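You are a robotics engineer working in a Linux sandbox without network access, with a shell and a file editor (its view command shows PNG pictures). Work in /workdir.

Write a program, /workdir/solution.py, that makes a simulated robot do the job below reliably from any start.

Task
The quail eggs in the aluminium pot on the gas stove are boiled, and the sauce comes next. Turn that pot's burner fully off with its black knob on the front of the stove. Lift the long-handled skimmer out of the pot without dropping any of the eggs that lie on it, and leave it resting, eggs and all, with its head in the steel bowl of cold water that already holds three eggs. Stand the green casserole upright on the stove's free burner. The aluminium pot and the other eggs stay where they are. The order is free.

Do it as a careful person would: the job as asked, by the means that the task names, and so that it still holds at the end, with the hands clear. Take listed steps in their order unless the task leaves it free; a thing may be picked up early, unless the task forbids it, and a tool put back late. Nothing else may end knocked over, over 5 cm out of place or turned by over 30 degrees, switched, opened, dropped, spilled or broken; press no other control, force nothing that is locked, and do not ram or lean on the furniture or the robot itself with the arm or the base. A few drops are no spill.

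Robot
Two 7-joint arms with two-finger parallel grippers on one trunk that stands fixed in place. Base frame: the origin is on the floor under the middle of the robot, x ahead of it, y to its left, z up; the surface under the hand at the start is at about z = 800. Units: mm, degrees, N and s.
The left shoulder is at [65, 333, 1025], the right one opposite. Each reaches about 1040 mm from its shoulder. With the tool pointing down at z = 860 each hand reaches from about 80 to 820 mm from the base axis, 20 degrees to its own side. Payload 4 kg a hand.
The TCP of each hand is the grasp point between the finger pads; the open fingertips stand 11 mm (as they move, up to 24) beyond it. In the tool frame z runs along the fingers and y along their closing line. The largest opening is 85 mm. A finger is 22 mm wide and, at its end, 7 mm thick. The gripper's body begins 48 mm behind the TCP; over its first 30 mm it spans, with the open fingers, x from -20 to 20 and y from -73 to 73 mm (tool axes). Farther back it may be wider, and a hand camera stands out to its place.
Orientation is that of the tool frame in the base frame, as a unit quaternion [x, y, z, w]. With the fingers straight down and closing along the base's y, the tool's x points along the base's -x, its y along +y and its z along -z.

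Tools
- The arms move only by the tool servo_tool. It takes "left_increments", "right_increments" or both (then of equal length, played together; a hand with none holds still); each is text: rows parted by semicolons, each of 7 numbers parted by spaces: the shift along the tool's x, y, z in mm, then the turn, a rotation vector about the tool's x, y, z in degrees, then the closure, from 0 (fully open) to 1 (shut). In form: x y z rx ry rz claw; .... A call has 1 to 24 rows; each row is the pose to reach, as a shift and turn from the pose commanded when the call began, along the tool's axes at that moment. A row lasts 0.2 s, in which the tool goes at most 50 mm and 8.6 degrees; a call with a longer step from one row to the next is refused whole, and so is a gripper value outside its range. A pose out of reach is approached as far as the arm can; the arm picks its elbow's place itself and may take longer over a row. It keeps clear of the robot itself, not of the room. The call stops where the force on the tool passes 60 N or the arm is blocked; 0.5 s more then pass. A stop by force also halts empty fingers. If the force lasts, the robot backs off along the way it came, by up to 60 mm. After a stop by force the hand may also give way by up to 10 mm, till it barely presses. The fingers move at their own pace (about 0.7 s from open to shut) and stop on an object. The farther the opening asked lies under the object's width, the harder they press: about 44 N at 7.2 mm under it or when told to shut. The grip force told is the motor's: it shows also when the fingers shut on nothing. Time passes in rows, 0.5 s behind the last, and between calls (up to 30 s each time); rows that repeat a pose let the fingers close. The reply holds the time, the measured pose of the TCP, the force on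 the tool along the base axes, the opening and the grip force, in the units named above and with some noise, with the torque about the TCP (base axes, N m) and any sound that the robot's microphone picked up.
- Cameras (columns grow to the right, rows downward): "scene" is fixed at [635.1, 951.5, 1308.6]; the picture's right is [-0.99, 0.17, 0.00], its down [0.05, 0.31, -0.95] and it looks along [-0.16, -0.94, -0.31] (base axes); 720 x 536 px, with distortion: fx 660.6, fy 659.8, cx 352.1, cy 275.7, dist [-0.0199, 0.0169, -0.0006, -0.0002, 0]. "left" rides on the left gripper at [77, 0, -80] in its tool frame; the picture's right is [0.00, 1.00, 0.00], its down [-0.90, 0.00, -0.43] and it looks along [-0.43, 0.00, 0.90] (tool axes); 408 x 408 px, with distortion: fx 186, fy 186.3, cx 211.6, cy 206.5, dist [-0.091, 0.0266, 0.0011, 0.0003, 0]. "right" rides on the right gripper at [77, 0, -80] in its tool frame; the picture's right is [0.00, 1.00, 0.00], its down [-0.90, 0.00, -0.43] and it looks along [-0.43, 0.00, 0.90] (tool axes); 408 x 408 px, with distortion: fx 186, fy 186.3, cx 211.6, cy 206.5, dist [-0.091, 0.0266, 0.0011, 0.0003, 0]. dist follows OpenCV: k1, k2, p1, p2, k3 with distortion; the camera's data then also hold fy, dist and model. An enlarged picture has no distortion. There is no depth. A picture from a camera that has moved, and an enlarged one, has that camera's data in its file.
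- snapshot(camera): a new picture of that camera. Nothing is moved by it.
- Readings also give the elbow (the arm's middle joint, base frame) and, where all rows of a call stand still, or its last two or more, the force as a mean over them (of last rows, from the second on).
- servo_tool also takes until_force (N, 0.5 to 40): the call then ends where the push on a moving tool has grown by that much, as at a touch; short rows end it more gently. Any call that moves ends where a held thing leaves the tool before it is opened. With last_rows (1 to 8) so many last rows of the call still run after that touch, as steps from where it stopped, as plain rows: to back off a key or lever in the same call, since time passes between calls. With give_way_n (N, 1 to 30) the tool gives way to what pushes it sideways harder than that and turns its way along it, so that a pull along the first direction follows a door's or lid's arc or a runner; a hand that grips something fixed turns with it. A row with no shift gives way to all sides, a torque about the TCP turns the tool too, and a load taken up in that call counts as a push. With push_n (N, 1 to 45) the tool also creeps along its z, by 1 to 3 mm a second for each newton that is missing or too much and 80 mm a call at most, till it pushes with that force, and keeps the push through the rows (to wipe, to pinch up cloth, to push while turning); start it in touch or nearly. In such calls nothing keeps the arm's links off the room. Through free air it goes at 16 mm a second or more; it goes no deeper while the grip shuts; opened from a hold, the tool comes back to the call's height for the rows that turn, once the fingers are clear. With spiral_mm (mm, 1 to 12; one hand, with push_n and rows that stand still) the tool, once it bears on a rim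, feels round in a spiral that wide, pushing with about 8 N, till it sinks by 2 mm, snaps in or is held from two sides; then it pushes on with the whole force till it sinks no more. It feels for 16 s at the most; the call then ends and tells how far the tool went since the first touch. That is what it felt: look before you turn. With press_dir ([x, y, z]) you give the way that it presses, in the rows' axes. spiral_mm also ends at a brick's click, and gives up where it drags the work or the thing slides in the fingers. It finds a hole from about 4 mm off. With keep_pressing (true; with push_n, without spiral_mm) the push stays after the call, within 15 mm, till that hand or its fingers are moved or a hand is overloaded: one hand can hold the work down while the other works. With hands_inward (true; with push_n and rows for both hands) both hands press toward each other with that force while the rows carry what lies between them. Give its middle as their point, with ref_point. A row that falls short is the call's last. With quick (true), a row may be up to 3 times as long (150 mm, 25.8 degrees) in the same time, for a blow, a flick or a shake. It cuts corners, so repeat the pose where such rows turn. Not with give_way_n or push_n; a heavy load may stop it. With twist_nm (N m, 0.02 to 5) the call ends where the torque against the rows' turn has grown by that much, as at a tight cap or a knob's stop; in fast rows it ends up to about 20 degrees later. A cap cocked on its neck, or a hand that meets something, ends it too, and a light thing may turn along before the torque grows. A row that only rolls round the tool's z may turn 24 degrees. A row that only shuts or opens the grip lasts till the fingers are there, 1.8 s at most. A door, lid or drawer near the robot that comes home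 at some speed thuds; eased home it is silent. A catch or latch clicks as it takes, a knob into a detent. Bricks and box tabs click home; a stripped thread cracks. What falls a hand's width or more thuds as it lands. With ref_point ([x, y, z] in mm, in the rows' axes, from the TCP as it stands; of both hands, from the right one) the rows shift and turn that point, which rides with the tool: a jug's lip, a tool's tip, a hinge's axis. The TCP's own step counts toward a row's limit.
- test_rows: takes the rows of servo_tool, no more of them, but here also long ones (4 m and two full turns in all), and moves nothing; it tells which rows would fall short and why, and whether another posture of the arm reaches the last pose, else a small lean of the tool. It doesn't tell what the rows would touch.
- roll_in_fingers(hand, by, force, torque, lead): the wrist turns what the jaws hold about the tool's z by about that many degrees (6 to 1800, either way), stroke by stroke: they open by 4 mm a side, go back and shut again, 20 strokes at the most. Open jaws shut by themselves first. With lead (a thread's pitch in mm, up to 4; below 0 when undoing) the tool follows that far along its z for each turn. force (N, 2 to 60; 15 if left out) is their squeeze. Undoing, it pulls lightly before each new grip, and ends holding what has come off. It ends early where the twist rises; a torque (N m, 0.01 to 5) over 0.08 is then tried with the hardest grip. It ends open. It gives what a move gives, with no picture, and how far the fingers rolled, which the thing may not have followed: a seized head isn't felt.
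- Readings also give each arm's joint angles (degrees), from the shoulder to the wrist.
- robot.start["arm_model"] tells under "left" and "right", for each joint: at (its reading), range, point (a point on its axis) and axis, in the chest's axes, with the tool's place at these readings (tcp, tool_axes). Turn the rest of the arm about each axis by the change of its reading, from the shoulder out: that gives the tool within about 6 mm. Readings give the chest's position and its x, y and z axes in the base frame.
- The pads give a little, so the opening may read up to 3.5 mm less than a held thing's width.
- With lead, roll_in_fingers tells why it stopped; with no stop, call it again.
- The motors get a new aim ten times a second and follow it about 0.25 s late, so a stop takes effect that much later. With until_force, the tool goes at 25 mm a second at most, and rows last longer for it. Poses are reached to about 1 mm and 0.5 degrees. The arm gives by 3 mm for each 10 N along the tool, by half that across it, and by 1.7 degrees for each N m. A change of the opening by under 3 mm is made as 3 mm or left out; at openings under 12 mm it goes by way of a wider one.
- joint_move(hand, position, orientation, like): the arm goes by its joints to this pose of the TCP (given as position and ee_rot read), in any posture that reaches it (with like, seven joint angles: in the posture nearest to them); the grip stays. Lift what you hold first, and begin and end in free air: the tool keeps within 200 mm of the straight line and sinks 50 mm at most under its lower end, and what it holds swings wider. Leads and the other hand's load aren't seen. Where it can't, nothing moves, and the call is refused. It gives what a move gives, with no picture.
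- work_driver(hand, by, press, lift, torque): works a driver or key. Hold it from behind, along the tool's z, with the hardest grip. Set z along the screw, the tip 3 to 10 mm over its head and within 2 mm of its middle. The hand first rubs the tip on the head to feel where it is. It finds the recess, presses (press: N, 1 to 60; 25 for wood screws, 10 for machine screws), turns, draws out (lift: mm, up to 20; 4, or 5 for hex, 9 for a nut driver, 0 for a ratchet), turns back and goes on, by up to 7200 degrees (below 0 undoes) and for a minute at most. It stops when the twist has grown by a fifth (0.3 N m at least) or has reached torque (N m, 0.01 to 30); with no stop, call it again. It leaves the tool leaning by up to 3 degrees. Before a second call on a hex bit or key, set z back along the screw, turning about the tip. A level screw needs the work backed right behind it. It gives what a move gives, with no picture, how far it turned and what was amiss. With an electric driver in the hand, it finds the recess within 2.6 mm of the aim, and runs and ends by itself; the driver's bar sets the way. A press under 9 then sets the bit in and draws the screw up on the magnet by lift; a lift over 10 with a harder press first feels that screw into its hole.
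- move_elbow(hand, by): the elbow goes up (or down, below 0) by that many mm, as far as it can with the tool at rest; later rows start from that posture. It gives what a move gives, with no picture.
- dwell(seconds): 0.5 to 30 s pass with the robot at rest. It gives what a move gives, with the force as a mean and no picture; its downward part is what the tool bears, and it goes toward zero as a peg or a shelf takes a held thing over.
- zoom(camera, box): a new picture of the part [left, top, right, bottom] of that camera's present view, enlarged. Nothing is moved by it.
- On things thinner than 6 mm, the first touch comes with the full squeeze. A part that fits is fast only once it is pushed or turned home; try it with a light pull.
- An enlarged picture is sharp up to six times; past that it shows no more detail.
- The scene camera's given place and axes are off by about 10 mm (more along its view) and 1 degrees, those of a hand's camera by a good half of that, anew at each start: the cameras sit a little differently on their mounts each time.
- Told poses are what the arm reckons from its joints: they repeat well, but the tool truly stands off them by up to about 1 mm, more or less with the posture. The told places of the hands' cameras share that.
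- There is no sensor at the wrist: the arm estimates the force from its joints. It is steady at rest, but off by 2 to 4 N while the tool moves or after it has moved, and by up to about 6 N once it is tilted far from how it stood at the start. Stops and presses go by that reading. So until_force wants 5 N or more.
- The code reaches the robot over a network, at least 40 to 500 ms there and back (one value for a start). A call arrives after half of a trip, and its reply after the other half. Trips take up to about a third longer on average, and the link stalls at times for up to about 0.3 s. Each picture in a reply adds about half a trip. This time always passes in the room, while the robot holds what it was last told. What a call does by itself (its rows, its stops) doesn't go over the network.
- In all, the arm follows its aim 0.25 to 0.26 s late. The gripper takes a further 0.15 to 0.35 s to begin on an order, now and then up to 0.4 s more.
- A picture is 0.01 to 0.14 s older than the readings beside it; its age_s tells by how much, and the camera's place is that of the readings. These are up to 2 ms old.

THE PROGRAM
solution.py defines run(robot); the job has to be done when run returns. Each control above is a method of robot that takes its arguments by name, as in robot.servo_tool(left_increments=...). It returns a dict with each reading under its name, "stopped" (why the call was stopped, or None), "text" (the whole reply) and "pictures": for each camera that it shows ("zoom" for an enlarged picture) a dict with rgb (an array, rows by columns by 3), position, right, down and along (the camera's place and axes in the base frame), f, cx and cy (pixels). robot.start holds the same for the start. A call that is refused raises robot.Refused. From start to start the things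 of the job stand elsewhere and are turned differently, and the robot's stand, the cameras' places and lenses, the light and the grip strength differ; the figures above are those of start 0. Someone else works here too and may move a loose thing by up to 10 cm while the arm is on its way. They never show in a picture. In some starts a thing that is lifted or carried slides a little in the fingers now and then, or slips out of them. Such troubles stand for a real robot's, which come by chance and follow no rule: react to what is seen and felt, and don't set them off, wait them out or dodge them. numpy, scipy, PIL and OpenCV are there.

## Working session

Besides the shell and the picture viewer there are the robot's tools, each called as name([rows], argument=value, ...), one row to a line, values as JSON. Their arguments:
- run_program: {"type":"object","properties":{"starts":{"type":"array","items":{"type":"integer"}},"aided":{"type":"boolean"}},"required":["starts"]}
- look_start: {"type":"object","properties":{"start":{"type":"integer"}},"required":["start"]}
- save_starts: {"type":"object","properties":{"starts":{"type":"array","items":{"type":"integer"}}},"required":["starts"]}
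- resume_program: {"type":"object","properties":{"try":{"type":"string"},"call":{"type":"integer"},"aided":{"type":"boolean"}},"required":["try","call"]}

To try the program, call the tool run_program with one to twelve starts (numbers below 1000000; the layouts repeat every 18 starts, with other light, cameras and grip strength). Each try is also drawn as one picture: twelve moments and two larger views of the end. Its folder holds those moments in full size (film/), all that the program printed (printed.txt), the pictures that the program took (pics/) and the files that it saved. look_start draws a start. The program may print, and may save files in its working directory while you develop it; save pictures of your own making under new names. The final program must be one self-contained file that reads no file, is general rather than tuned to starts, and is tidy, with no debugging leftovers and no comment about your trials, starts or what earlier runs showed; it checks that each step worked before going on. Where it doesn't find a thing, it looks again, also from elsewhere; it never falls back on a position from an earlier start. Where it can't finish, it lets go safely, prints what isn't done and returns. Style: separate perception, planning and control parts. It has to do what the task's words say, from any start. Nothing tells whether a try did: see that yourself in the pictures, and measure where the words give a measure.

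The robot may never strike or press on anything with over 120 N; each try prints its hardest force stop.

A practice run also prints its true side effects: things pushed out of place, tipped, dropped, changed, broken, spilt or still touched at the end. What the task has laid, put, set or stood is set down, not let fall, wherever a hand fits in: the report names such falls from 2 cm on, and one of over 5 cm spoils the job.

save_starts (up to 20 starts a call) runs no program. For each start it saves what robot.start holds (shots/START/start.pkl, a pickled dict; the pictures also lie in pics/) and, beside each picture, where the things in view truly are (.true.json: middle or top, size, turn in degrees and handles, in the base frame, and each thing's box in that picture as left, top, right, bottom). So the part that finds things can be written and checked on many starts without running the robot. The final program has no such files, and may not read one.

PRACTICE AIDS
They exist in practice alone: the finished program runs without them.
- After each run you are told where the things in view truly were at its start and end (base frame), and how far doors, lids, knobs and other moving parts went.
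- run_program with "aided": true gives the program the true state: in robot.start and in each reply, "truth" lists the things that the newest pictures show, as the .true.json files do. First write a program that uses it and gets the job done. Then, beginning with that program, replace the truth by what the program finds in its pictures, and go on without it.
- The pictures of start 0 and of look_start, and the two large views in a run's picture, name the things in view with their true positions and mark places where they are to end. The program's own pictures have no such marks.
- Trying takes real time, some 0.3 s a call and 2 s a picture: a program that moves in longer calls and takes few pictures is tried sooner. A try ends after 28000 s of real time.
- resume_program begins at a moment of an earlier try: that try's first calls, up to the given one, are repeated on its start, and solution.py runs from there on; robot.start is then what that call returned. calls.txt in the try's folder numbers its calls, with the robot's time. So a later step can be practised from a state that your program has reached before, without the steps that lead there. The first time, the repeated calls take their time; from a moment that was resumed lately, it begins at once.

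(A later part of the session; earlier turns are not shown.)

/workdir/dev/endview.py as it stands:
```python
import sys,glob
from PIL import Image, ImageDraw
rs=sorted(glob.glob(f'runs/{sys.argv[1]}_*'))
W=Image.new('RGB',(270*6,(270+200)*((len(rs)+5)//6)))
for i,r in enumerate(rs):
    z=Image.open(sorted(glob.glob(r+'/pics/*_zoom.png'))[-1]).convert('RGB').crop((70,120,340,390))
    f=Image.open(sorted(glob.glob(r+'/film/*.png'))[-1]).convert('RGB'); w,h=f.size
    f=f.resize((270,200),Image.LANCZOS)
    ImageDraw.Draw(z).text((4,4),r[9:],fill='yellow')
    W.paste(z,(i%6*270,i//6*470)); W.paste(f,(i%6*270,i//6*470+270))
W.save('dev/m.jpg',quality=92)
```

View /workdir/dev/m2.jpg

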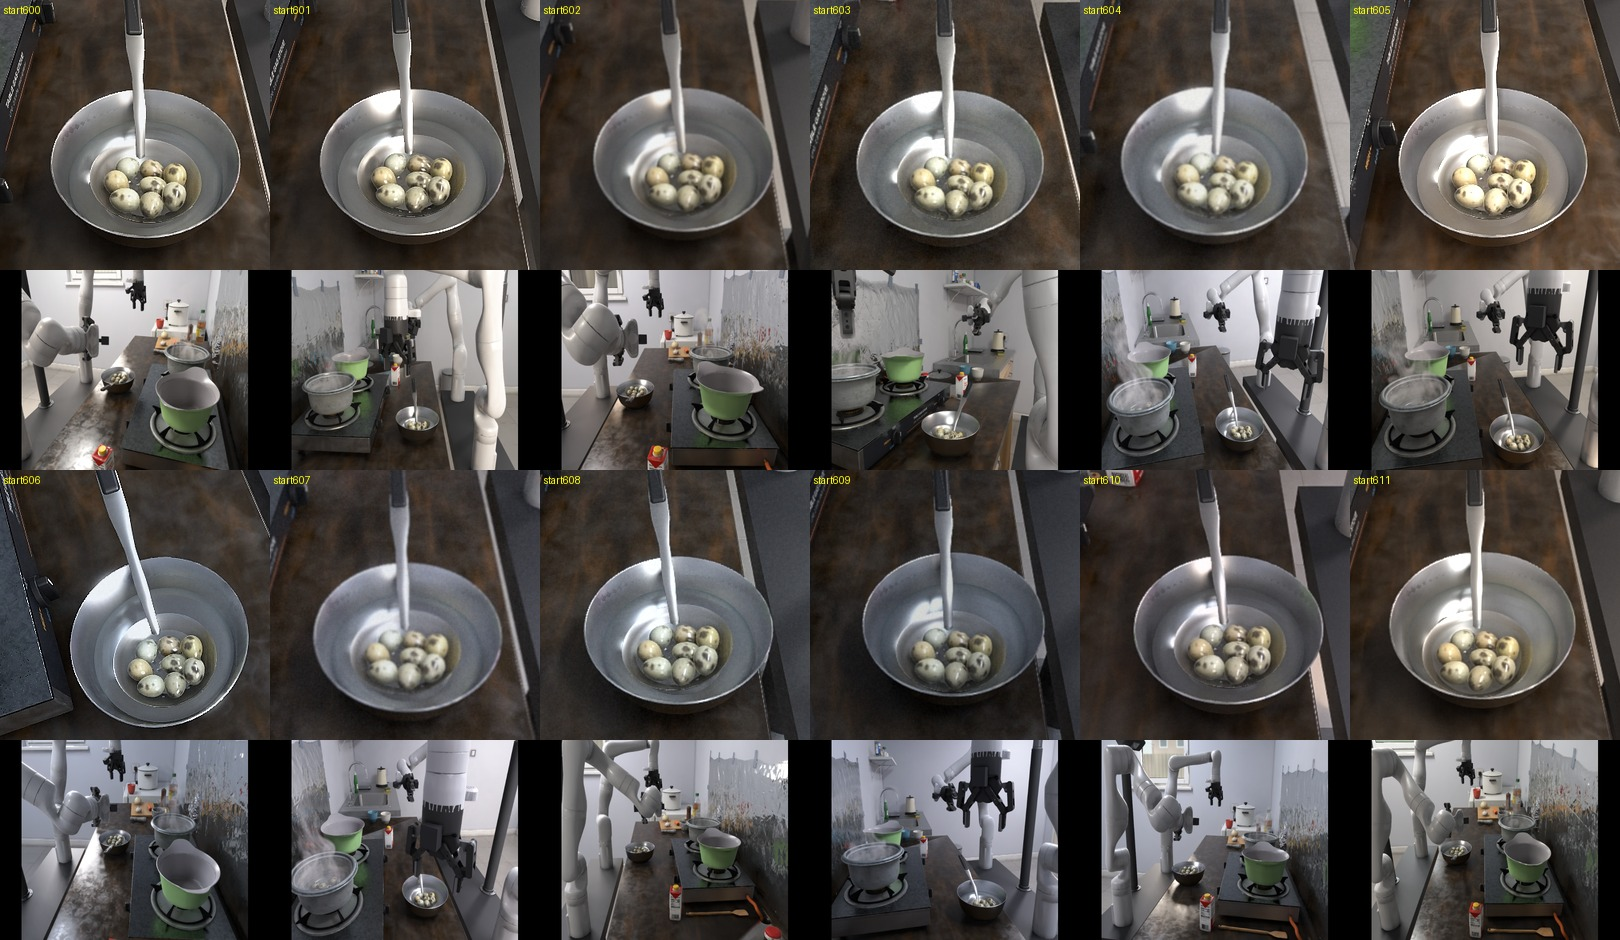

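run_program(starts=[612,613,614,615,616,617,44497,110503,325681,487002,693140,982452])

```text
start 612: the program ran to its end; ended at 202 s after 101 calls; force stops 0; side effects: none; picture: runs/058_start612/film.png
truly, at the start (base frame, mm): left burner knob middle [539.0, 200.0, 851.0], turned to 100.0 degrees (shut 0.0, open 160.0); skimmer middle [735.0, 113.0, 1042.0], turned -121.0 degrees; steel bowl middle [412.0, 269.0, 843.0], turned -97.0 degrees; green casserole middle [352.0, -67.0, 865.0], turned -110.0 degrees; right burner top [765.0, -168.0, 928.0], turned -90.0 degrees; right burner knob middle [539.0, -168.0, 851.0], turned to 0.0 degrees (shut 0.0, open 160.0); lid middle [510.0, -400.0, 931.0], turned -100.0 degrees; single cream carton middle [510.0, -400.0, 866.0], turned -100.0 degrees
truly, at the end (base frame, mm): left burner knob middle [539.0, 200.0, 851.0], turned to 0.0 degrees (shut 0.0, open 160.0); skimmer middle [398.0, 173.0, 895.0], turned -86.0 degrees; steel bowl middle [401.0, 272.0, 843.0], turned -97.0 degrees; green casserole middle [768.0, -169.0, 993.0], turned 90.0 degrees; quail egg middle [383.0, 327.0, 857.0], turned 65.0 degrees; quail egg middle [411.0, 320.0, 857.0], turned -7.0 degrees; quail egg middle [357.0, 316.0, 861.0], turned 82.0 degrees; right burner knob middle [539.0, -168.0, 851.0], turned to 0.0 degrees (shut 0.0, open 160.0); quail egg middle [420.0, 297.0, 852.0], turned 140.0 degrees; quail egg middle [379.0, 298.0, 849.0], turned -24.0 degrees; quail egg middle [354.0, 286.0, 853.0], turned 91.0 degrees; quail egg middle [408.0, 270.0, 848.0], turned -123.0 degrees; quail egg middle [378.0, 272.0, 845.0], turned 151.0 degrees; lid middle [510.0, -400.0, 931.0], turned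 -100.0 degrees
truly, parts that move: left burner knob turns from 0 (shut) to 160 (open) degrees: 100 at the start, -0 to 100 on the way, 0 at the end; right burner knob turns from 0 (shut) to 160 (open) degrees: 0 at the start, 0 to 0 on the way, 0 at the end
Done: turning the burner off.
Done: standing the casserole on the free burner.
Done: laying the skimmer in the bowl.

start 613: the program ran to its end; ended at 196 s after 99 calls; force stops 0; side effects: none; picture: runs/058_start613/film.png
truly, at the start (base frame, mm): left burner knob middle [539.0, 200.0, 851.0], turned to 100.0 degrees (shut 0.0, open 160.0); skimmer middle [735.0, 113.0, 1042.0], turned -121.0 degrees; steel bowl middle [327.0, 101.0, 843.0], turned -144.0 degrees; green casserole middle [370.0, -228.0, 865.0], turned 0.0 degrees; right burner top [765.0, -168.0, 928.0], turned -90.0 degrees; right burner knob middle [539.0, -168.0, 851.0], turned to 0.0 degrees (shut 0.0, open 160.0); lid middle [510.0, -400.0, 931.0], turned -100.0 degrees; single cream carton middle [510.0, -400.0, 866.0], turned -100.0 degrees; burner cap middle [765.0, -168.0, 908.0], turned -90.0 degrees; pan support middle [772.0, -178.0, 910.0], turned -54.0 degrees; gas stove middle [736.0, 10.0, 855.0], turned -90.0 degrees
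truly, at the end (base frame, mm): left burner knob middle [539.0, 200.0, 851.0], turned to 0.0 degrees (shut 0.0, open 160.0); skimmer middle [332.0, 11.0, 893.0], turned -80.0 degrees; steel bowl middle [327.0, 101.0, 843.0], turned -144.0 degrees; green casserole middle [769.0, -164.0, 993.0], turned -93.0 degrees; lid middle [510.0, -400.0, 931.0], turned -100.0 degrees; right burner knob middle [539.0, -168.0, 851.0], turned to 0.0 degrees (shut 0.0, open 160.0); single cream carton middle [510.0, -400.0, 866.0], turned -100.0 degrees
truly, parts that move: left burner knob turns from 0 (shut) to 160 (open) degrees: 100 at the start, -0 to 100 on the way, 0 at the end; right burner knob turns from 0 (shut) to 160 (open) degrees: 0 at the start, 0 to 0 on the way, 0 at the end
Done: turning the burner off.
Done: standing the casserole on the free burner.
Done: laying the skimmer in the bowl.

start 614: the program ran to its end; ended at 191 s after 95 calls; force stops 0; side effects: none; picture: runs/058_start614/film.png
truly, at the start (base frame, mm): left burner knob middle [589.0, 150.0, 851.0], turned to 100.0 degrees (shut 0.0, open 160.0); skimmer middle [785.0, 63.0, 1042.0], turned -121.0 degrees; steel bowl middle [403.0, 271.0, 843.0], turned -93.0 degrees; green casserole middle [382.0, -185.0, 865.0], turned -3.0 degrees; right burner top [815.0, -218.0, 928.0], turned -90.0 degrees; right burner knob middle [589.0, -218.0, 851.0], turned to 0.0 degrees (shut 0.0, open 160.0)
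truly, at the end (base frame, mm): left burner knob middle [589.0, 150.0, 851.0], turned to 0.0 degrees (shut 0.0, open 160.0); skimmer middle [402.0, 168.0, 897.0], turned -90.0 degrees; steel bowl middle [403.0, 271.0, 843.0], turned -93.0 degrees; green casserole middle [814.0, -217.0, 993.0], turned -96.0 degrees; quail egg middle [399.0, 321.0, 855.0], turned 70.0 degrees; quail egg middle [428.0, 313.0, 857.0], turned -10.0 degrees; quail egg middle [373.0, 312.0, 859.0], turned 79.0 degrees; quail egg middle [435.0, 288.0, 853.0], turned 140.0 degrees; quail egg middle [393.0, 292.0, 848.0], turned -20.0 degrees; quail egg middle [367.0, 281.0, 852.0], turned 88.0 degrees; quail egg middle [421.0, 263.0, 848.0], turned -128.0 degrees; quail egg middle [391.0, 267.0, 844.0], turned 152.0 degrees; right burner knob middle [589.0, -218.0, 851.0], turned to 0.0 degrees (shut 0.0, open 160.0)
truly, parts that move: left burner knob turns from 0 (shut) to 160 (open) degrees: 100 at the start, -0 to 100 on the way, 0 at the end; right burner knob turns from 0 (shut) to 160 (open) degrees: 0 at the start, 0 to 0 on the way, 0 at the end; top counter unit drawer slides from 0 (shut) to 475 (open) mm: 0 at the start, 0 to 0 on the way, 0 at the end; second counter unit drawer slides from 0 (shut) to 475 (open) mm: 0 at the start, 0 to 0 on the way, 0 at the end
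Done: turning the burner off.
Done: standing the casserole on the free burner.
Done: laying the skimmer in the bowl.

start 615: the program ran to its end; ended at 188 s after 94 calls; force stops 0; side effects: none; picture: runs/058_start615/film.png
truly, at the start (base frame, mm): left burner knob middle [539.0, 250.0, 851.0], turned to 100.0 degrees (shut 0.0, open 160.0); skimmer middle [735.0, 163.0, 1042.0], turned -121.0 degrees; steel bowl middle [374.0, 371.0, 843.0], turned 180.0 degrees; green casserole middle [339.0, -126.0, 865.0], turned -83.0 degrees; right burner top [765.0, -118.0, 928.0], turned -90.0 degrees; right burner knob middle [539.0, -118.0, 851.0], turned to 0.0 degrees (shut 0.0, open 160.0); lid middle [510.0, -350.0, 931.0], turned -100.0 degrees; burner cap middle [765.0, -118.0, 908.0], turned -90.0 degrees; pan support middle [772.0, -128.0, 910.0], turned -54.0 degrees; single cream carton middle [510.0, -350.0, 866.0], turned -100.0 degrees; gas stove middle [736.0, 60.0, 855.0], turned -90.0 degrees
truly, at the end (base frame, mm): left burner knob middle [539.0, 250.0, 851.0], turned to 0.0 degrees (shut 0.0, open 160.0); skimmer middle [377.0, 268.0, 898.0], turned -90.0 degrees; steel bowl middle [374.0, 371.0, 843.0], turned 180.0 degrees; green casserole middle [767.0, -123.0, 993.0], turned 90.0 degrees; quail egg middle [398.0, 413.0, 857.0], turned -9.0 degrees; quail egg middle [369.0, 421.0, 858.0], turned 72.0 degrees; quail egg middle [343.0, 412.0, 863.0], turned 74.0 degrees; quail egg middle [404.0, 389.0, 852.0], turned 140.0 degrees; quail egg middle [362.0, 392.0, 851.0], turned -20.0 degrees; quail egg middle [336.0, 381.0, 857.0], turned 89.0 degrees; quail egg middle [390.0, 363.0, 848.0], turned -130.0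 degrees; quail egg middle [360.0, 367.0, 847.0], turned 152.0 degrees; right burner knob middle [539.0, -118.0, 851.0], turned to 0.0 degrees (shut 0.0, open 160.0)
truly, parts that move: left burner knob turns from 0 (shut) to 160 (open) degrees: 100 at the start, -0 to 100 on the way, 0 at the end; right burner knob turns from 0 (shut) to 160 (open) degrees: 0 at the start, 0 to 0 on the way, 0 at the end
Done: turning the burner off.
Done: standing the casserole on the free burner.
Done: laying the skimmer in the bowl.

start 616: the program ran to its end; ended at 204 s after 101 calls; force stops 0; side effects: none; picture: runs/058_start616/film.png
truly, at the start (base frame, mm): left burner knob middle [539.0, 200.0, 851.0], turned to 100.0 degrees (shut 0.0, open 160.0); skimmer middle [735.0, 113.0, 1042.0], turned -121.0 degrees; steel bowl middle [406.0, 215.0, 843.0], turned -5.0 degrees; green casserole middle [380.0, -220.0, 865.0], turned -90.0 degrees; right burner top [765.0, -168.0, 928.0], turned -90.0 degrees; right burner knob middle [539.0, -168.0, 851.0], turned to 0.0 degrees (shut 0.0, open 160.0); lid middle [510.0, -400.0, 931.0], turned -100.0 degrees
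truly, at the end (base frame, mm): left burner knob middle [539.0, 200.0, 851.0], turned to 0.0 degrees (shut 0.0, open 160.0); skimmer middle [403.0, 115.0, 895.0], turned -94.0 degrees; steel bowl middle [399.0, 213.0, 843.0], turned -6.0 degrees; green casserole middle [767.0, -169.0, 993.0], turned 119.0 degrees; right burner knob middle [539.0, -168.0, 851.0], turned to 0.0 degrees (shut 0.0, open 160.0); quail egg middle [410.0, 269.0, 856.0], turned 69.0 degrees; lid middle [510.0, -400.0, 931.0], turned -100.0 degrees; quail egg middle [383.0, 262.0, 860.0], turned 71.0 degrees; quail egg middle [438.0, 259.0, 856.0], turned -11.0 degrees; quail egg middle [401.0, 241.0, 849.0], turned -21.0 degrees; quail egg middle [442.0, 234.0, 851.0], turned 140.0 degrees; quail egg middle [374.0, 232.0, 853.0], turned 83.0 degrees; quail egg middle [397.0, 216.0, 844.0], turned 146.0 degrees; quail egg middle [426.0, 210.0, 847.0], turned -133.0 degrees; single cream carton middle [510.0, -400.0, 866.0], turned -100.0 degrees
truly, parts that move: left burner knob turns from 0 (shut) to 160 (open) degrees: 100 at the start, -0 to 100 on the way, 0 at the end; right burner knob turns from 0 (shut) to 160 (open) degrees: 0 at the start, 0 to 0 on the way, 0 at the end; top counter unit drawer slides from 0 (shut) to 475 (open) mm: 0 at the start, 0 to 0 on the way, 0 at the end; second counter unit drawer slides from 0 (shut) to 475 (open) mm: 0 at the start, 0 to 0 on the way, 0 at the end
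Done: turning the burner off.
Done: standing the casserole on the free burner.
Done: laying the skimmer in the bowl.

start 617: the program ran to its end; ended at 216 s after 94 calls; force stops 0; side effects: none; picture: runs/058_start617/film.png
truly, at the start (base frame, mm): left burner knob middle [589.0, 200.0, 851.0], turned to 100.0 degrees (shut 0.0, open 160.0); skimmer middle [785.0, 113.0, 1042.0], turned -121.0 degrees; steel bowl middle [408.0, 340.0, 843.0], turned -115.0 degrees; green casserole middle [372.0, -154.0, 865.0], turned -80.0 degrees; right burner top [815.0, -168.0, 928.0], turned -90.0 degrees; right burner knob middle [589.0, -168.0, 851.0], turned to 0.0 degrees (shut 0.0, open 160.0); lid middle [560.0, -400.0, 931.0], turned -100.0 degrees
truly, at the end (base frame, mm): left burner knob middle [589.0, 200.0, 851.0], turned to 0.0 degrees (shut 0.0, open 160.0); skimmer middle [406.0, 237.0, 897.0], turned -91.0 degrees; steel bowl middle [408.0, 340.0, 843.0], turned -115.0 degrees; green casserole middle [816.0, -170.0, 993.0], turned 90.0 degrees; quail egg middle [379.0, 382.0, 860.0], turned 77.0 degrees; quail egg middle [405.0, 390.0, 856.0], turned 72.0 degrees; quail egg middle [434.0, 381.0, 856.0], turned -9.0 degrees; quail egg middle [439.0, 356.0, 851.0], turned 140.0 degrees; quail egg middle [398.0, 361.0, 849.0], turned -19.0 degrees; quail egg middle [371.0, 352.0, 854.0], turned 86.0 degrees; quail egg middle [424.0, 331.0, 847.0], turned -130.0 degrees; quail egg middle [394.0, 336.0, 845.0], turned 149.0 degrees; right burner knob middle [589.0, -168.0, 851.0], turned to 0.0 degrees (shut 0.0, open 160.0)
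truly, parts that move: left burner knob turns from 0 (shut) to 160 (open) degrees: 100 at the start, -0 to 100 on the way, 0 at the end; right burner knob turns from 0 (shut) to 160 (open) degrees: 0 at the start, 0 to 0 on the way, 0 at the end; top counter unit drawer slides from 0 (shut) to 475 (open) mm: 0 at the start, 0 to 0 on the way, 0 at the end; second counter unit drawer slides from 0 (shut) to 475 (open) mm: 0 at the start, 0 to 0 on the way, 0 at the end
Done: turning the burner off.
Done: standing the casserole on the free burner.
Done: laying the skimmer in the bowl.

start 44497: the program ran to its end; ended at 191 s after 95 calls; force stops 0; side effects: none; picture: runs/058_start44497/film.png
truly, at the start (base frame, mm): left burner knob middle [539.0, 200.0, 851.0], turned to 100.0 degrees (shut 0.0, open 160.0); skimmer middle [735.0, 113.0, 1042.0], turned -121.0 degrees; steel bowl middle [327.0, 101.0, 843.0], turned -144.0 degrees; green casserole middle [370.0, -228.0, 865.0], turned 0.0 degrees; right burner top [765.0, -168.0, 928.0], turned -90.0 degrees; right burner knob middle [539.0, -168.0, 851.0], turned to 0.0 degrees (shut 0.0, open 160.0); lid middle [510.0, -400.0, 931.0], turned -100.0 degrees; single cream carton middle [510.0, -400.0, 866.0], turned -100.0 degrees
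truly, at the end (base frame, mm): left burner knob middle [539.0, 200.0, 851.0], turned to 0.0 degrees (shut 0.0, open 160.0); skimmer middle [336.0, 9.0, 895.0], turned -74.0 degrees; steel bowl middle [327.0, 101.0, 843.0], turned -144.0 degrees; green casserole middle [769.0, -168.0, 993.0], turned 122.0 degrees; lid middle [510.0, -400.0, 931.0], turned -100.0 degrees; right burner knob middle [539.0, -168.0, 851.0], turned to 0.0 degrees (shut 0.0, open 160.0); single cream carton middle [510.0, -400.0, 866.0], turned -100.0 degrees
truly, parts that move: left burner knob turns from 0 (shut) to 160 (open) degrees: 100 at the start, -0 to 100 on the way, 0 at the end; right burner knob turns from 0 (shut) to 160 (open) degrees: 0 at the start, 0 to 0 on the way, 0 at the end; top counter unit drawer slides from 0 (shut) to 475 (open) mm: 0 at the start, 0 to 0 on the way, 0 at the end; second counter unit drawer slides from 0 (shut) to 475 (open) mm: 0 at the start, 0 to 0 on the way, 0 at the end
Done: turning the burner off.
Done: standing the casserole on the free burner.
Done: laying the skimmer in the bowl.

start 110503: the program ran to its end; ended at 190 s after 96 calls; force stops 0; side effects: none; picture: runs/058_start110503/film.png
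truly, at the start (base frame, mm): left burner knob middle [539.0, 200.0, 851.0], turned to 100.0 degrees (shut 0.0, open 160.0); skimmer middle [735.0, 113.0, 1042.0], turned -121.0 degrees; steel bowl middle [327.0, 101.0, 843.0], turned -144.0 degrees; green casserole middle [370.0, -228.0, 865.0], turned 0.0 degrees; right burner top [765.0, -168.0, 928.0], turned -90.0 degrees; quail egg middle [758.0, 222.0, 981.0], turned 59.0 degrees; aluminium pot middle [765.0, 200.0, 984.0], turned -90.0 degrees; quail egg middle [772.0, 196.0, 975.0], turned 122.0 degrees; quail egg middle [777.0, 247.0, 985.0], turned 59.0 degrees; right burner knob middle [539.0, -168.0, 851.0], turned to 0.0 degrees (shut 0.0, open 160.0); lid middle [510.0, -400.0, 931.0], turned -100.0 degrees; quail egg middle [787.0, 220.0, 975.0], turned -60.0 degrees; quail egg middle [795.0, 177.0, 979.0], turned -162.0 degrees; pan support middle [765.0, 187.0, 910.0], turned -90.0 degrees; quail egg middle [810.0, 240.0, 980.0], turned 39.0 degrees; quail egg middle [821.0, 192.0, 979.0], turned 115.0 degrees
truly, at the end (base frame, mm): left burner knob middle [539.0, 200.0, 851.0], turned to 0.0 degrees (shut 0.0, open 160.0); skimmer middle [339.0, 1.0, 897.0], turned -80.0 degrees; steel bowl middle [327.0, 101.0, 843.0], turned -144.0 degrees; green casserole middle [769.0, -170.0, 993.0], turned 121.0 degrees; lid middle [510.0, -400.0, 931.0], turned -100.0 degrees; right burner knob middle [539.0, -168.0, 851.0], turned to 0.0 degrees (shut 0.0, open 160.0); single cream carton middle [510.0, -400.0, 866.0], turned -100.0 degrees
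truly, parts that move: left burner knob turns from 0 (shut) to 160 (open) degrees: 100 at the start, -0 to 100 on the way, 0 at the end; right burner knob turns from 0 (shut) to 160 (open) degrees: 0 at the start, 0 to 0 on the way, 0 at the end
Done: turning the burner off.
Done: standing the casserole on the free burner.
Done: laying the skimmer in the bowl.

start 325681: the program ran to its end; ended at 193 s after 95 calls; force stops 0; side effects: none; picture: runs/058_start325681/film.png
truly, at the start (base frame, mm): left burner knob middle [539.0, 200.0, 851.0], turned to 100.0 degrees (shut 0.0, open 160.0); skimmer middle [735.0, 113.0, 1042.0], turned -121.0 degrees; steel bowl middle [348.0, 197.0, 843.0], turned 123.0 degrees; green casserole middle [318.0, -358.0, 865.0], turned -81.0 degrees; right burner top [765.0, -168.0, 928.0], turned -90.0 degrees; right burner knob middle [539.0, -168.0, 851.0], turned to 0.0 degrees (shut 0.0, open 160.0); quail egg middle [758.0, 222.0, 981.0], turned 59.0 degrees; aluminium pot middle [765.0, 200.0, 984.0], turned -90.0 degrees; quail egg middle [772.0, 196.0, 975.0], turned 122.0 degrees; quail egg middle [777.0, 248.0, 985.0], turned 59.0 degrees; lid middle [510.0, -400.0, 931.0], turned -100.0 degrees; quail egg middle [787.0, 221.0, 975.0], turned -60.0 degrees; quail egg middle [795.0, 177.0, 979.0], turned -162.0 degrees; pan support middle [765.0, 187.0, 910.0], turned -90.0 degrees; quail egg middle [810.0, 240.0, 980.0], turned 39.0 degrees; quail egg middle [821.0, 192.0, 979.0], turned 115.0 degrees
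truly, at the end (base frame, mm): left burner knob middle [539.0, 200.0, 851.0], turned to 0.0 degrees (shut 0.0, open 160.0); skimmer middle [356.0, 92.0, 898.0], turned -87.0 degrees; steel bowl middle [348.0, 197.0, 843.0], turned 123.0 degrees; green casserole middle [768.0, -172.0, 993.0], turned 79.0 degrees; right burner knob middle [539.0, -168.0, 851.0], turned to 0.0 degrees (shut 0.0, open 160.0); lid middle [510.0, -400.0, 931.0], turned -100.0 degrees; quail egg middle [373.0, 237.0, 855.0], turned -5.0 degrees; quail egg middle [344.0, 244.0, 855.0], turned 75.0 degrees; quail egg middle [318.0, 235.0, 860.0], turned 79.0 degrees; quail egg middle [380.0, 213.0, 850.0], turned 147.0 degrees; quail egg middle [338.0, 215.0, 849.0], turned -16.0 degrees; single cream carton middle [510.0, -400.0, 866.0], turned -100.0 degrees; quail egg middle [312.0, 204.0, 855.0], turned 90.0 degrees; quail egg middle [366.0, 187.0, 847.0], turned -126.0 degrees
truly, parts that move: left burner knob turns from 0 (shut) to 160 (open) degrees: 100 at the start, -0 to 100 on the way, 0 at the end; right burner knob turns from 0 (shut) to 160 (open) degrees: 0 at the start, 0 to 0 on the way, 0 at the end
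Done: turning the burner off.
Done: standing the casserole on the free burner.
Done: laying the skimmer in the bowl.

start 487002: the program ran to its end; ended at 190 s after 94 calls; force stops 0; side effects: none; picture: runs/058_start487002/film.png
truly, at the start (base frame, mm): left burner knob middle [539.0, 200.0, 851.0], turned to 100.0 degrees (shut 0.0, open 160.0); skimmer middle [735.0, 113.0, 1042.0], turned -121.0 degrees; steel bowl middle [413.0, 337.0, 843.0], turned -98.0 degrees; green casserole middle [328.0, -76.0, 865.0], turned 107.0 degrees; right burner top [765.0, -168.0, 928.0], turned -90.0 degrees; right burner knob middle [539.0, -168.0, 851.0], turned to 0.0 degrees (shut 0.0, open 160.0); quail egg middle [758.0, 222.0, 981.0], turned 59.0 degrees; burner cap middle [765.0, -168.0, 908.0], turned -90.0 degrees; gas stove middle [736.0, 10.0, 855.0], turned -90.0 degrees; pan support middle [772.0, -178.0, 910.0], turned -54.0 degrees; aluminium pot middle [765.0, 200.0, 984.0], turned -90.0 degrees; lid middle [510.0, -400.0, 931.0], turned -100.0 degrees; quail egg middle [777.0, 247.0, 985.0], turned 59.0 degrees; quail egg middle [772.0, 196.0, 975.0], turned 122.0 degrees; quail egg middle [787.0, 220.0, 975.0], turned -60.0 degrees; quail egg middle [795.0, 177.0, 979.0], turned -162.0 degrees
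truly, at the end (base frame, mm): left burner knob middle [539.0, 200.0, 851.0], turned to 0.0 degrees (shut 0.0, open 160.0); skimmer middle [408.0, 234.0, 897.0], turned -91.0 degrees; steel bowl middle [413.0, 337.0, 843.0], turned -98.0 degrees; green casserole middle [765.0, -173.0, 993.0], turned -90.0 degrees; quail egg middle [409.0, 387.0, 855.0], turned 72.0 degrees; quail egg middle [437.0, 379.0, 857.0], turned -10.0 degrees; quail egg middle [383.0, 379.0, 858.0], turned 74.0 degrees; quail egg middle [444.0, 354.0, 853.0], turned 137.0 degrees; quail egg middle [403.0, 359.0, 848.0], turned -21.0 degrees; quail egg middle [376.0, 348.0, 851.0], turned 87.0 degrees; quail egg middle [429.0, 328.0, 848.0], turned -130.0 degrees; quail egg middle [400.0, 333.0, 844.0], turned 149.0 degrees; right burner knob middle [539.0, -168.0, 851.0], turned to 0.0 degrees (shut 0.0, open 160.0)
truly, parts that move: left burner knob turns from 0 (shut) to 160 (open) degrees: 100 at the start, -0 to 100 on the way, 0 at the end; right burner knob turns from 0 (shut) to 160 (open) degrees: 0 at the start, 0 to 0 on the way, 0 at the end
Done: turning the burner off.
Done: standing the casserole on the free burner.
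Done: laying the skimmer in the bowl.

start 693140: the program ran to its end; ended at 187 s after 94 calls; force stops 0; side effects: none; picture: runs/058_start693140/film.png
truly, at the start (base frame, mm): left burner knob middle [539.0, 250.0, 851.0], turned to 100.0 degrees (shut 0.0, open 160.0); skimmer middle [735.0, 163.0, 1042.0], turned -121.0 degrees; steel bowl middle [314.0, 266.0, 843.0], turned 138.0 degrees; green casserole middle [332.0, -255.0, 865.0], turned 89.0 degrees; right burner top [765.0, -118.0, 928.0], turned -90.0 degrees; right burner knob middle [539.0, -118.0, 851.0], turned to 0.0 degrees (shut 0.0, open 160.0); lid middle [510.0, -350.0, 931.0], turned -100.0 degrees; single cream carton middle [510.0, -350.0, 866.0], turned -100.0 degrees
truly, at the end (base frame, mm): left burner knob middle [539.0, 250.0, 851.0], turned to 0.0 degrees (shut 0.0, open 160.0); skimmer middle [328.0, 165.0, 898.0], turned -85.0 degrees; steel bowl middle [314.0, 266.0, 843.0], turned 138.0 degrees; green casserole middle [766.0, -116.0, 993.0], turned -90.0 degrees; quail egg middle [336.0, 310.0, 854.0], turned -5.0 degrees; right burner knob middle [539.0, -118.0, 851.0], turned to 0.0 degrees (shut 0.0, open 160.0); quail egg middle [307.0, 316.0, 855.0], turned 75.0 degrees; quail egg middle [282.0, 306.0, 861.0], turned 82.0 degrees; quail egg middle [344.0, 287.0, 848.0], turned 147.0 degrees; quail egg middle [303.0, 287.0, 849.0], turned -15.0 degrees; lid middle [510.0, -350.0, 931.0], turned -100.0 degrees; quail egg middle [332.0, 259.0, 846.0], turned -124.0 degrees; quail egg middle [278.0, 274.0, 856.0], turned 94.0 degrees; quail egg middle [302.0, 262.0, 846.0], turned 156.0 degrees
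truly, parts that move: left burner knob turns from 0 (shut) to 160 (open) degrees: 100 at the start, -0 to 100 on the way, 0 at the end; right burner knob turns from 0 (shut) to 160 (open) degrees: 0 at the start, 0 to 0 on the way, 0 at the end
Done: turning the burner off.
Done: standing the casserole on the free burner.
Done: laying the skimmer in the bowl.

start 982452: the program ran to its end; ended at 207 s after 94 calls; force stops 0; side effects: none; picture: runs/058_start982452/film.png
truly, at the start (base frame, mm): left burner knob middle [539.0, 200.0, 851.0], turned to 100.0 degrees (shut 0.0, open 160.0); skimmer middle [735.0, 113.0, 1042.0], turned -121.0 degrees; steel bowl middle [413.0, 337.0, 843.0], turned -97.0 degrees; green casserole middle [328.0, -76.0, 865.0], turned 108.0 degrees; right burner top [765.0, -168.0, 928.0], turned -90.0 degrees; right burner knob middle [539.0, -168.0, 851.0], turned to 0.0 degrees (shut 0.0, open 160.0); lid middle [510.0, -400.0, 931.0], turned -100.0 degrees; single cream carton middle [510.0, -400.0, 866.0], turned -100.0 degrees
truly, at the end (base frame, mm): left burner knob middle [539.0, 200.0, 851.0], turned to 0.0 degrees (shut 0.0, open 160.0); skimmer middle [411.0, 237.0, 896.0], turned -91.0 degrees; steel bowl middle [413.0, 337.0, 843.0], turned -98.0 degrees; green casserole middle [767.0, -172.0, 993.0], turned -90.0 degrees; quail egg middle [412.0, 390.0, 856.0], turned 72.0 degrees; quail egg middle [440.0, 381.0, 858.0], turned -11.0 degrees; quail egg middle [386.0, 382.0, 858.0], turned 76.0 degrees; quail egg middle [447.0, 356.0, 853.0], turned 137.0 degrees; quail egg middle [406.0, 361.0, 848.0], turned -22.0 degrees; quail egg middle [379.0, 351.0, 852.0], turned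 87.0 degrees; quail egg middle [432.0, 331.0, 848.0], turned -129.0 degrees; quail egg middle [403.0, 336.0, 844.0], turned 149.0 degrees; right burner knob middle [539.0, -168.0, 851.0], turned to 0.0 degrees (shut 0.0, open 160.0)
truly, parts that move: left burner knob turns from 0 (shut) to 160 (open) degrees: 100 at the start, -0 to 100 on the way, 0 at the end; right burner knob turns from 0 (shut) to 160 (open) degrees: 0 at the start, 0 to 0 on the way, 0 at the end
Done: turning the burner off.
Done: standing the casserole on the free burner.
Done: laying the skimmer in the bowl.
```

```bash
cd /workdir && python3 dev/endview.py 058; cmp solution.py runs/058_start612/solution.py && cmp solution.py runs/057_start600/solution.py && echo same; awk 'length>100' solution.py; grep -n -E "open\(|pickle|truth|dbg|Spy|imwrite|print\(" solution.py; python3 -m pyflakes solution.py 2>&1 | head
```

```text
same
878:            print(f"Letting go and backing off: {reason}.")
1138:        print(f"Nothing is done: {trouble}.")
1144:        print(f"Not done: {aim} ({trouble})." if trouble else f"Done: {aim}.")
python3.13: No module named pyflakes
```

View /workdir/dev/m.jpg

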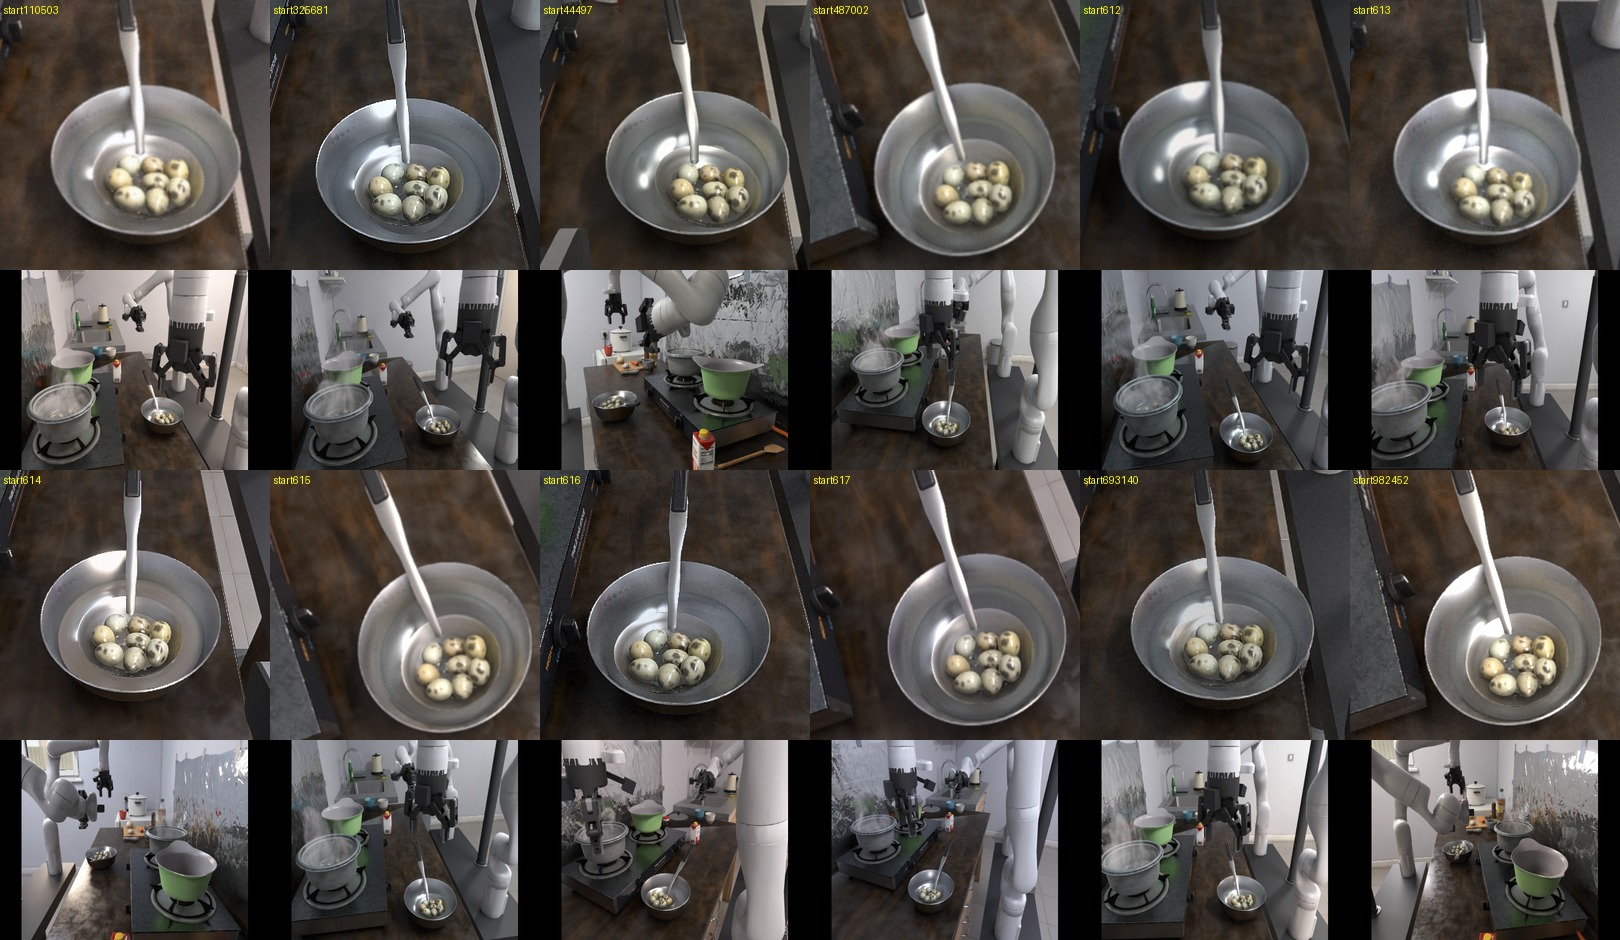

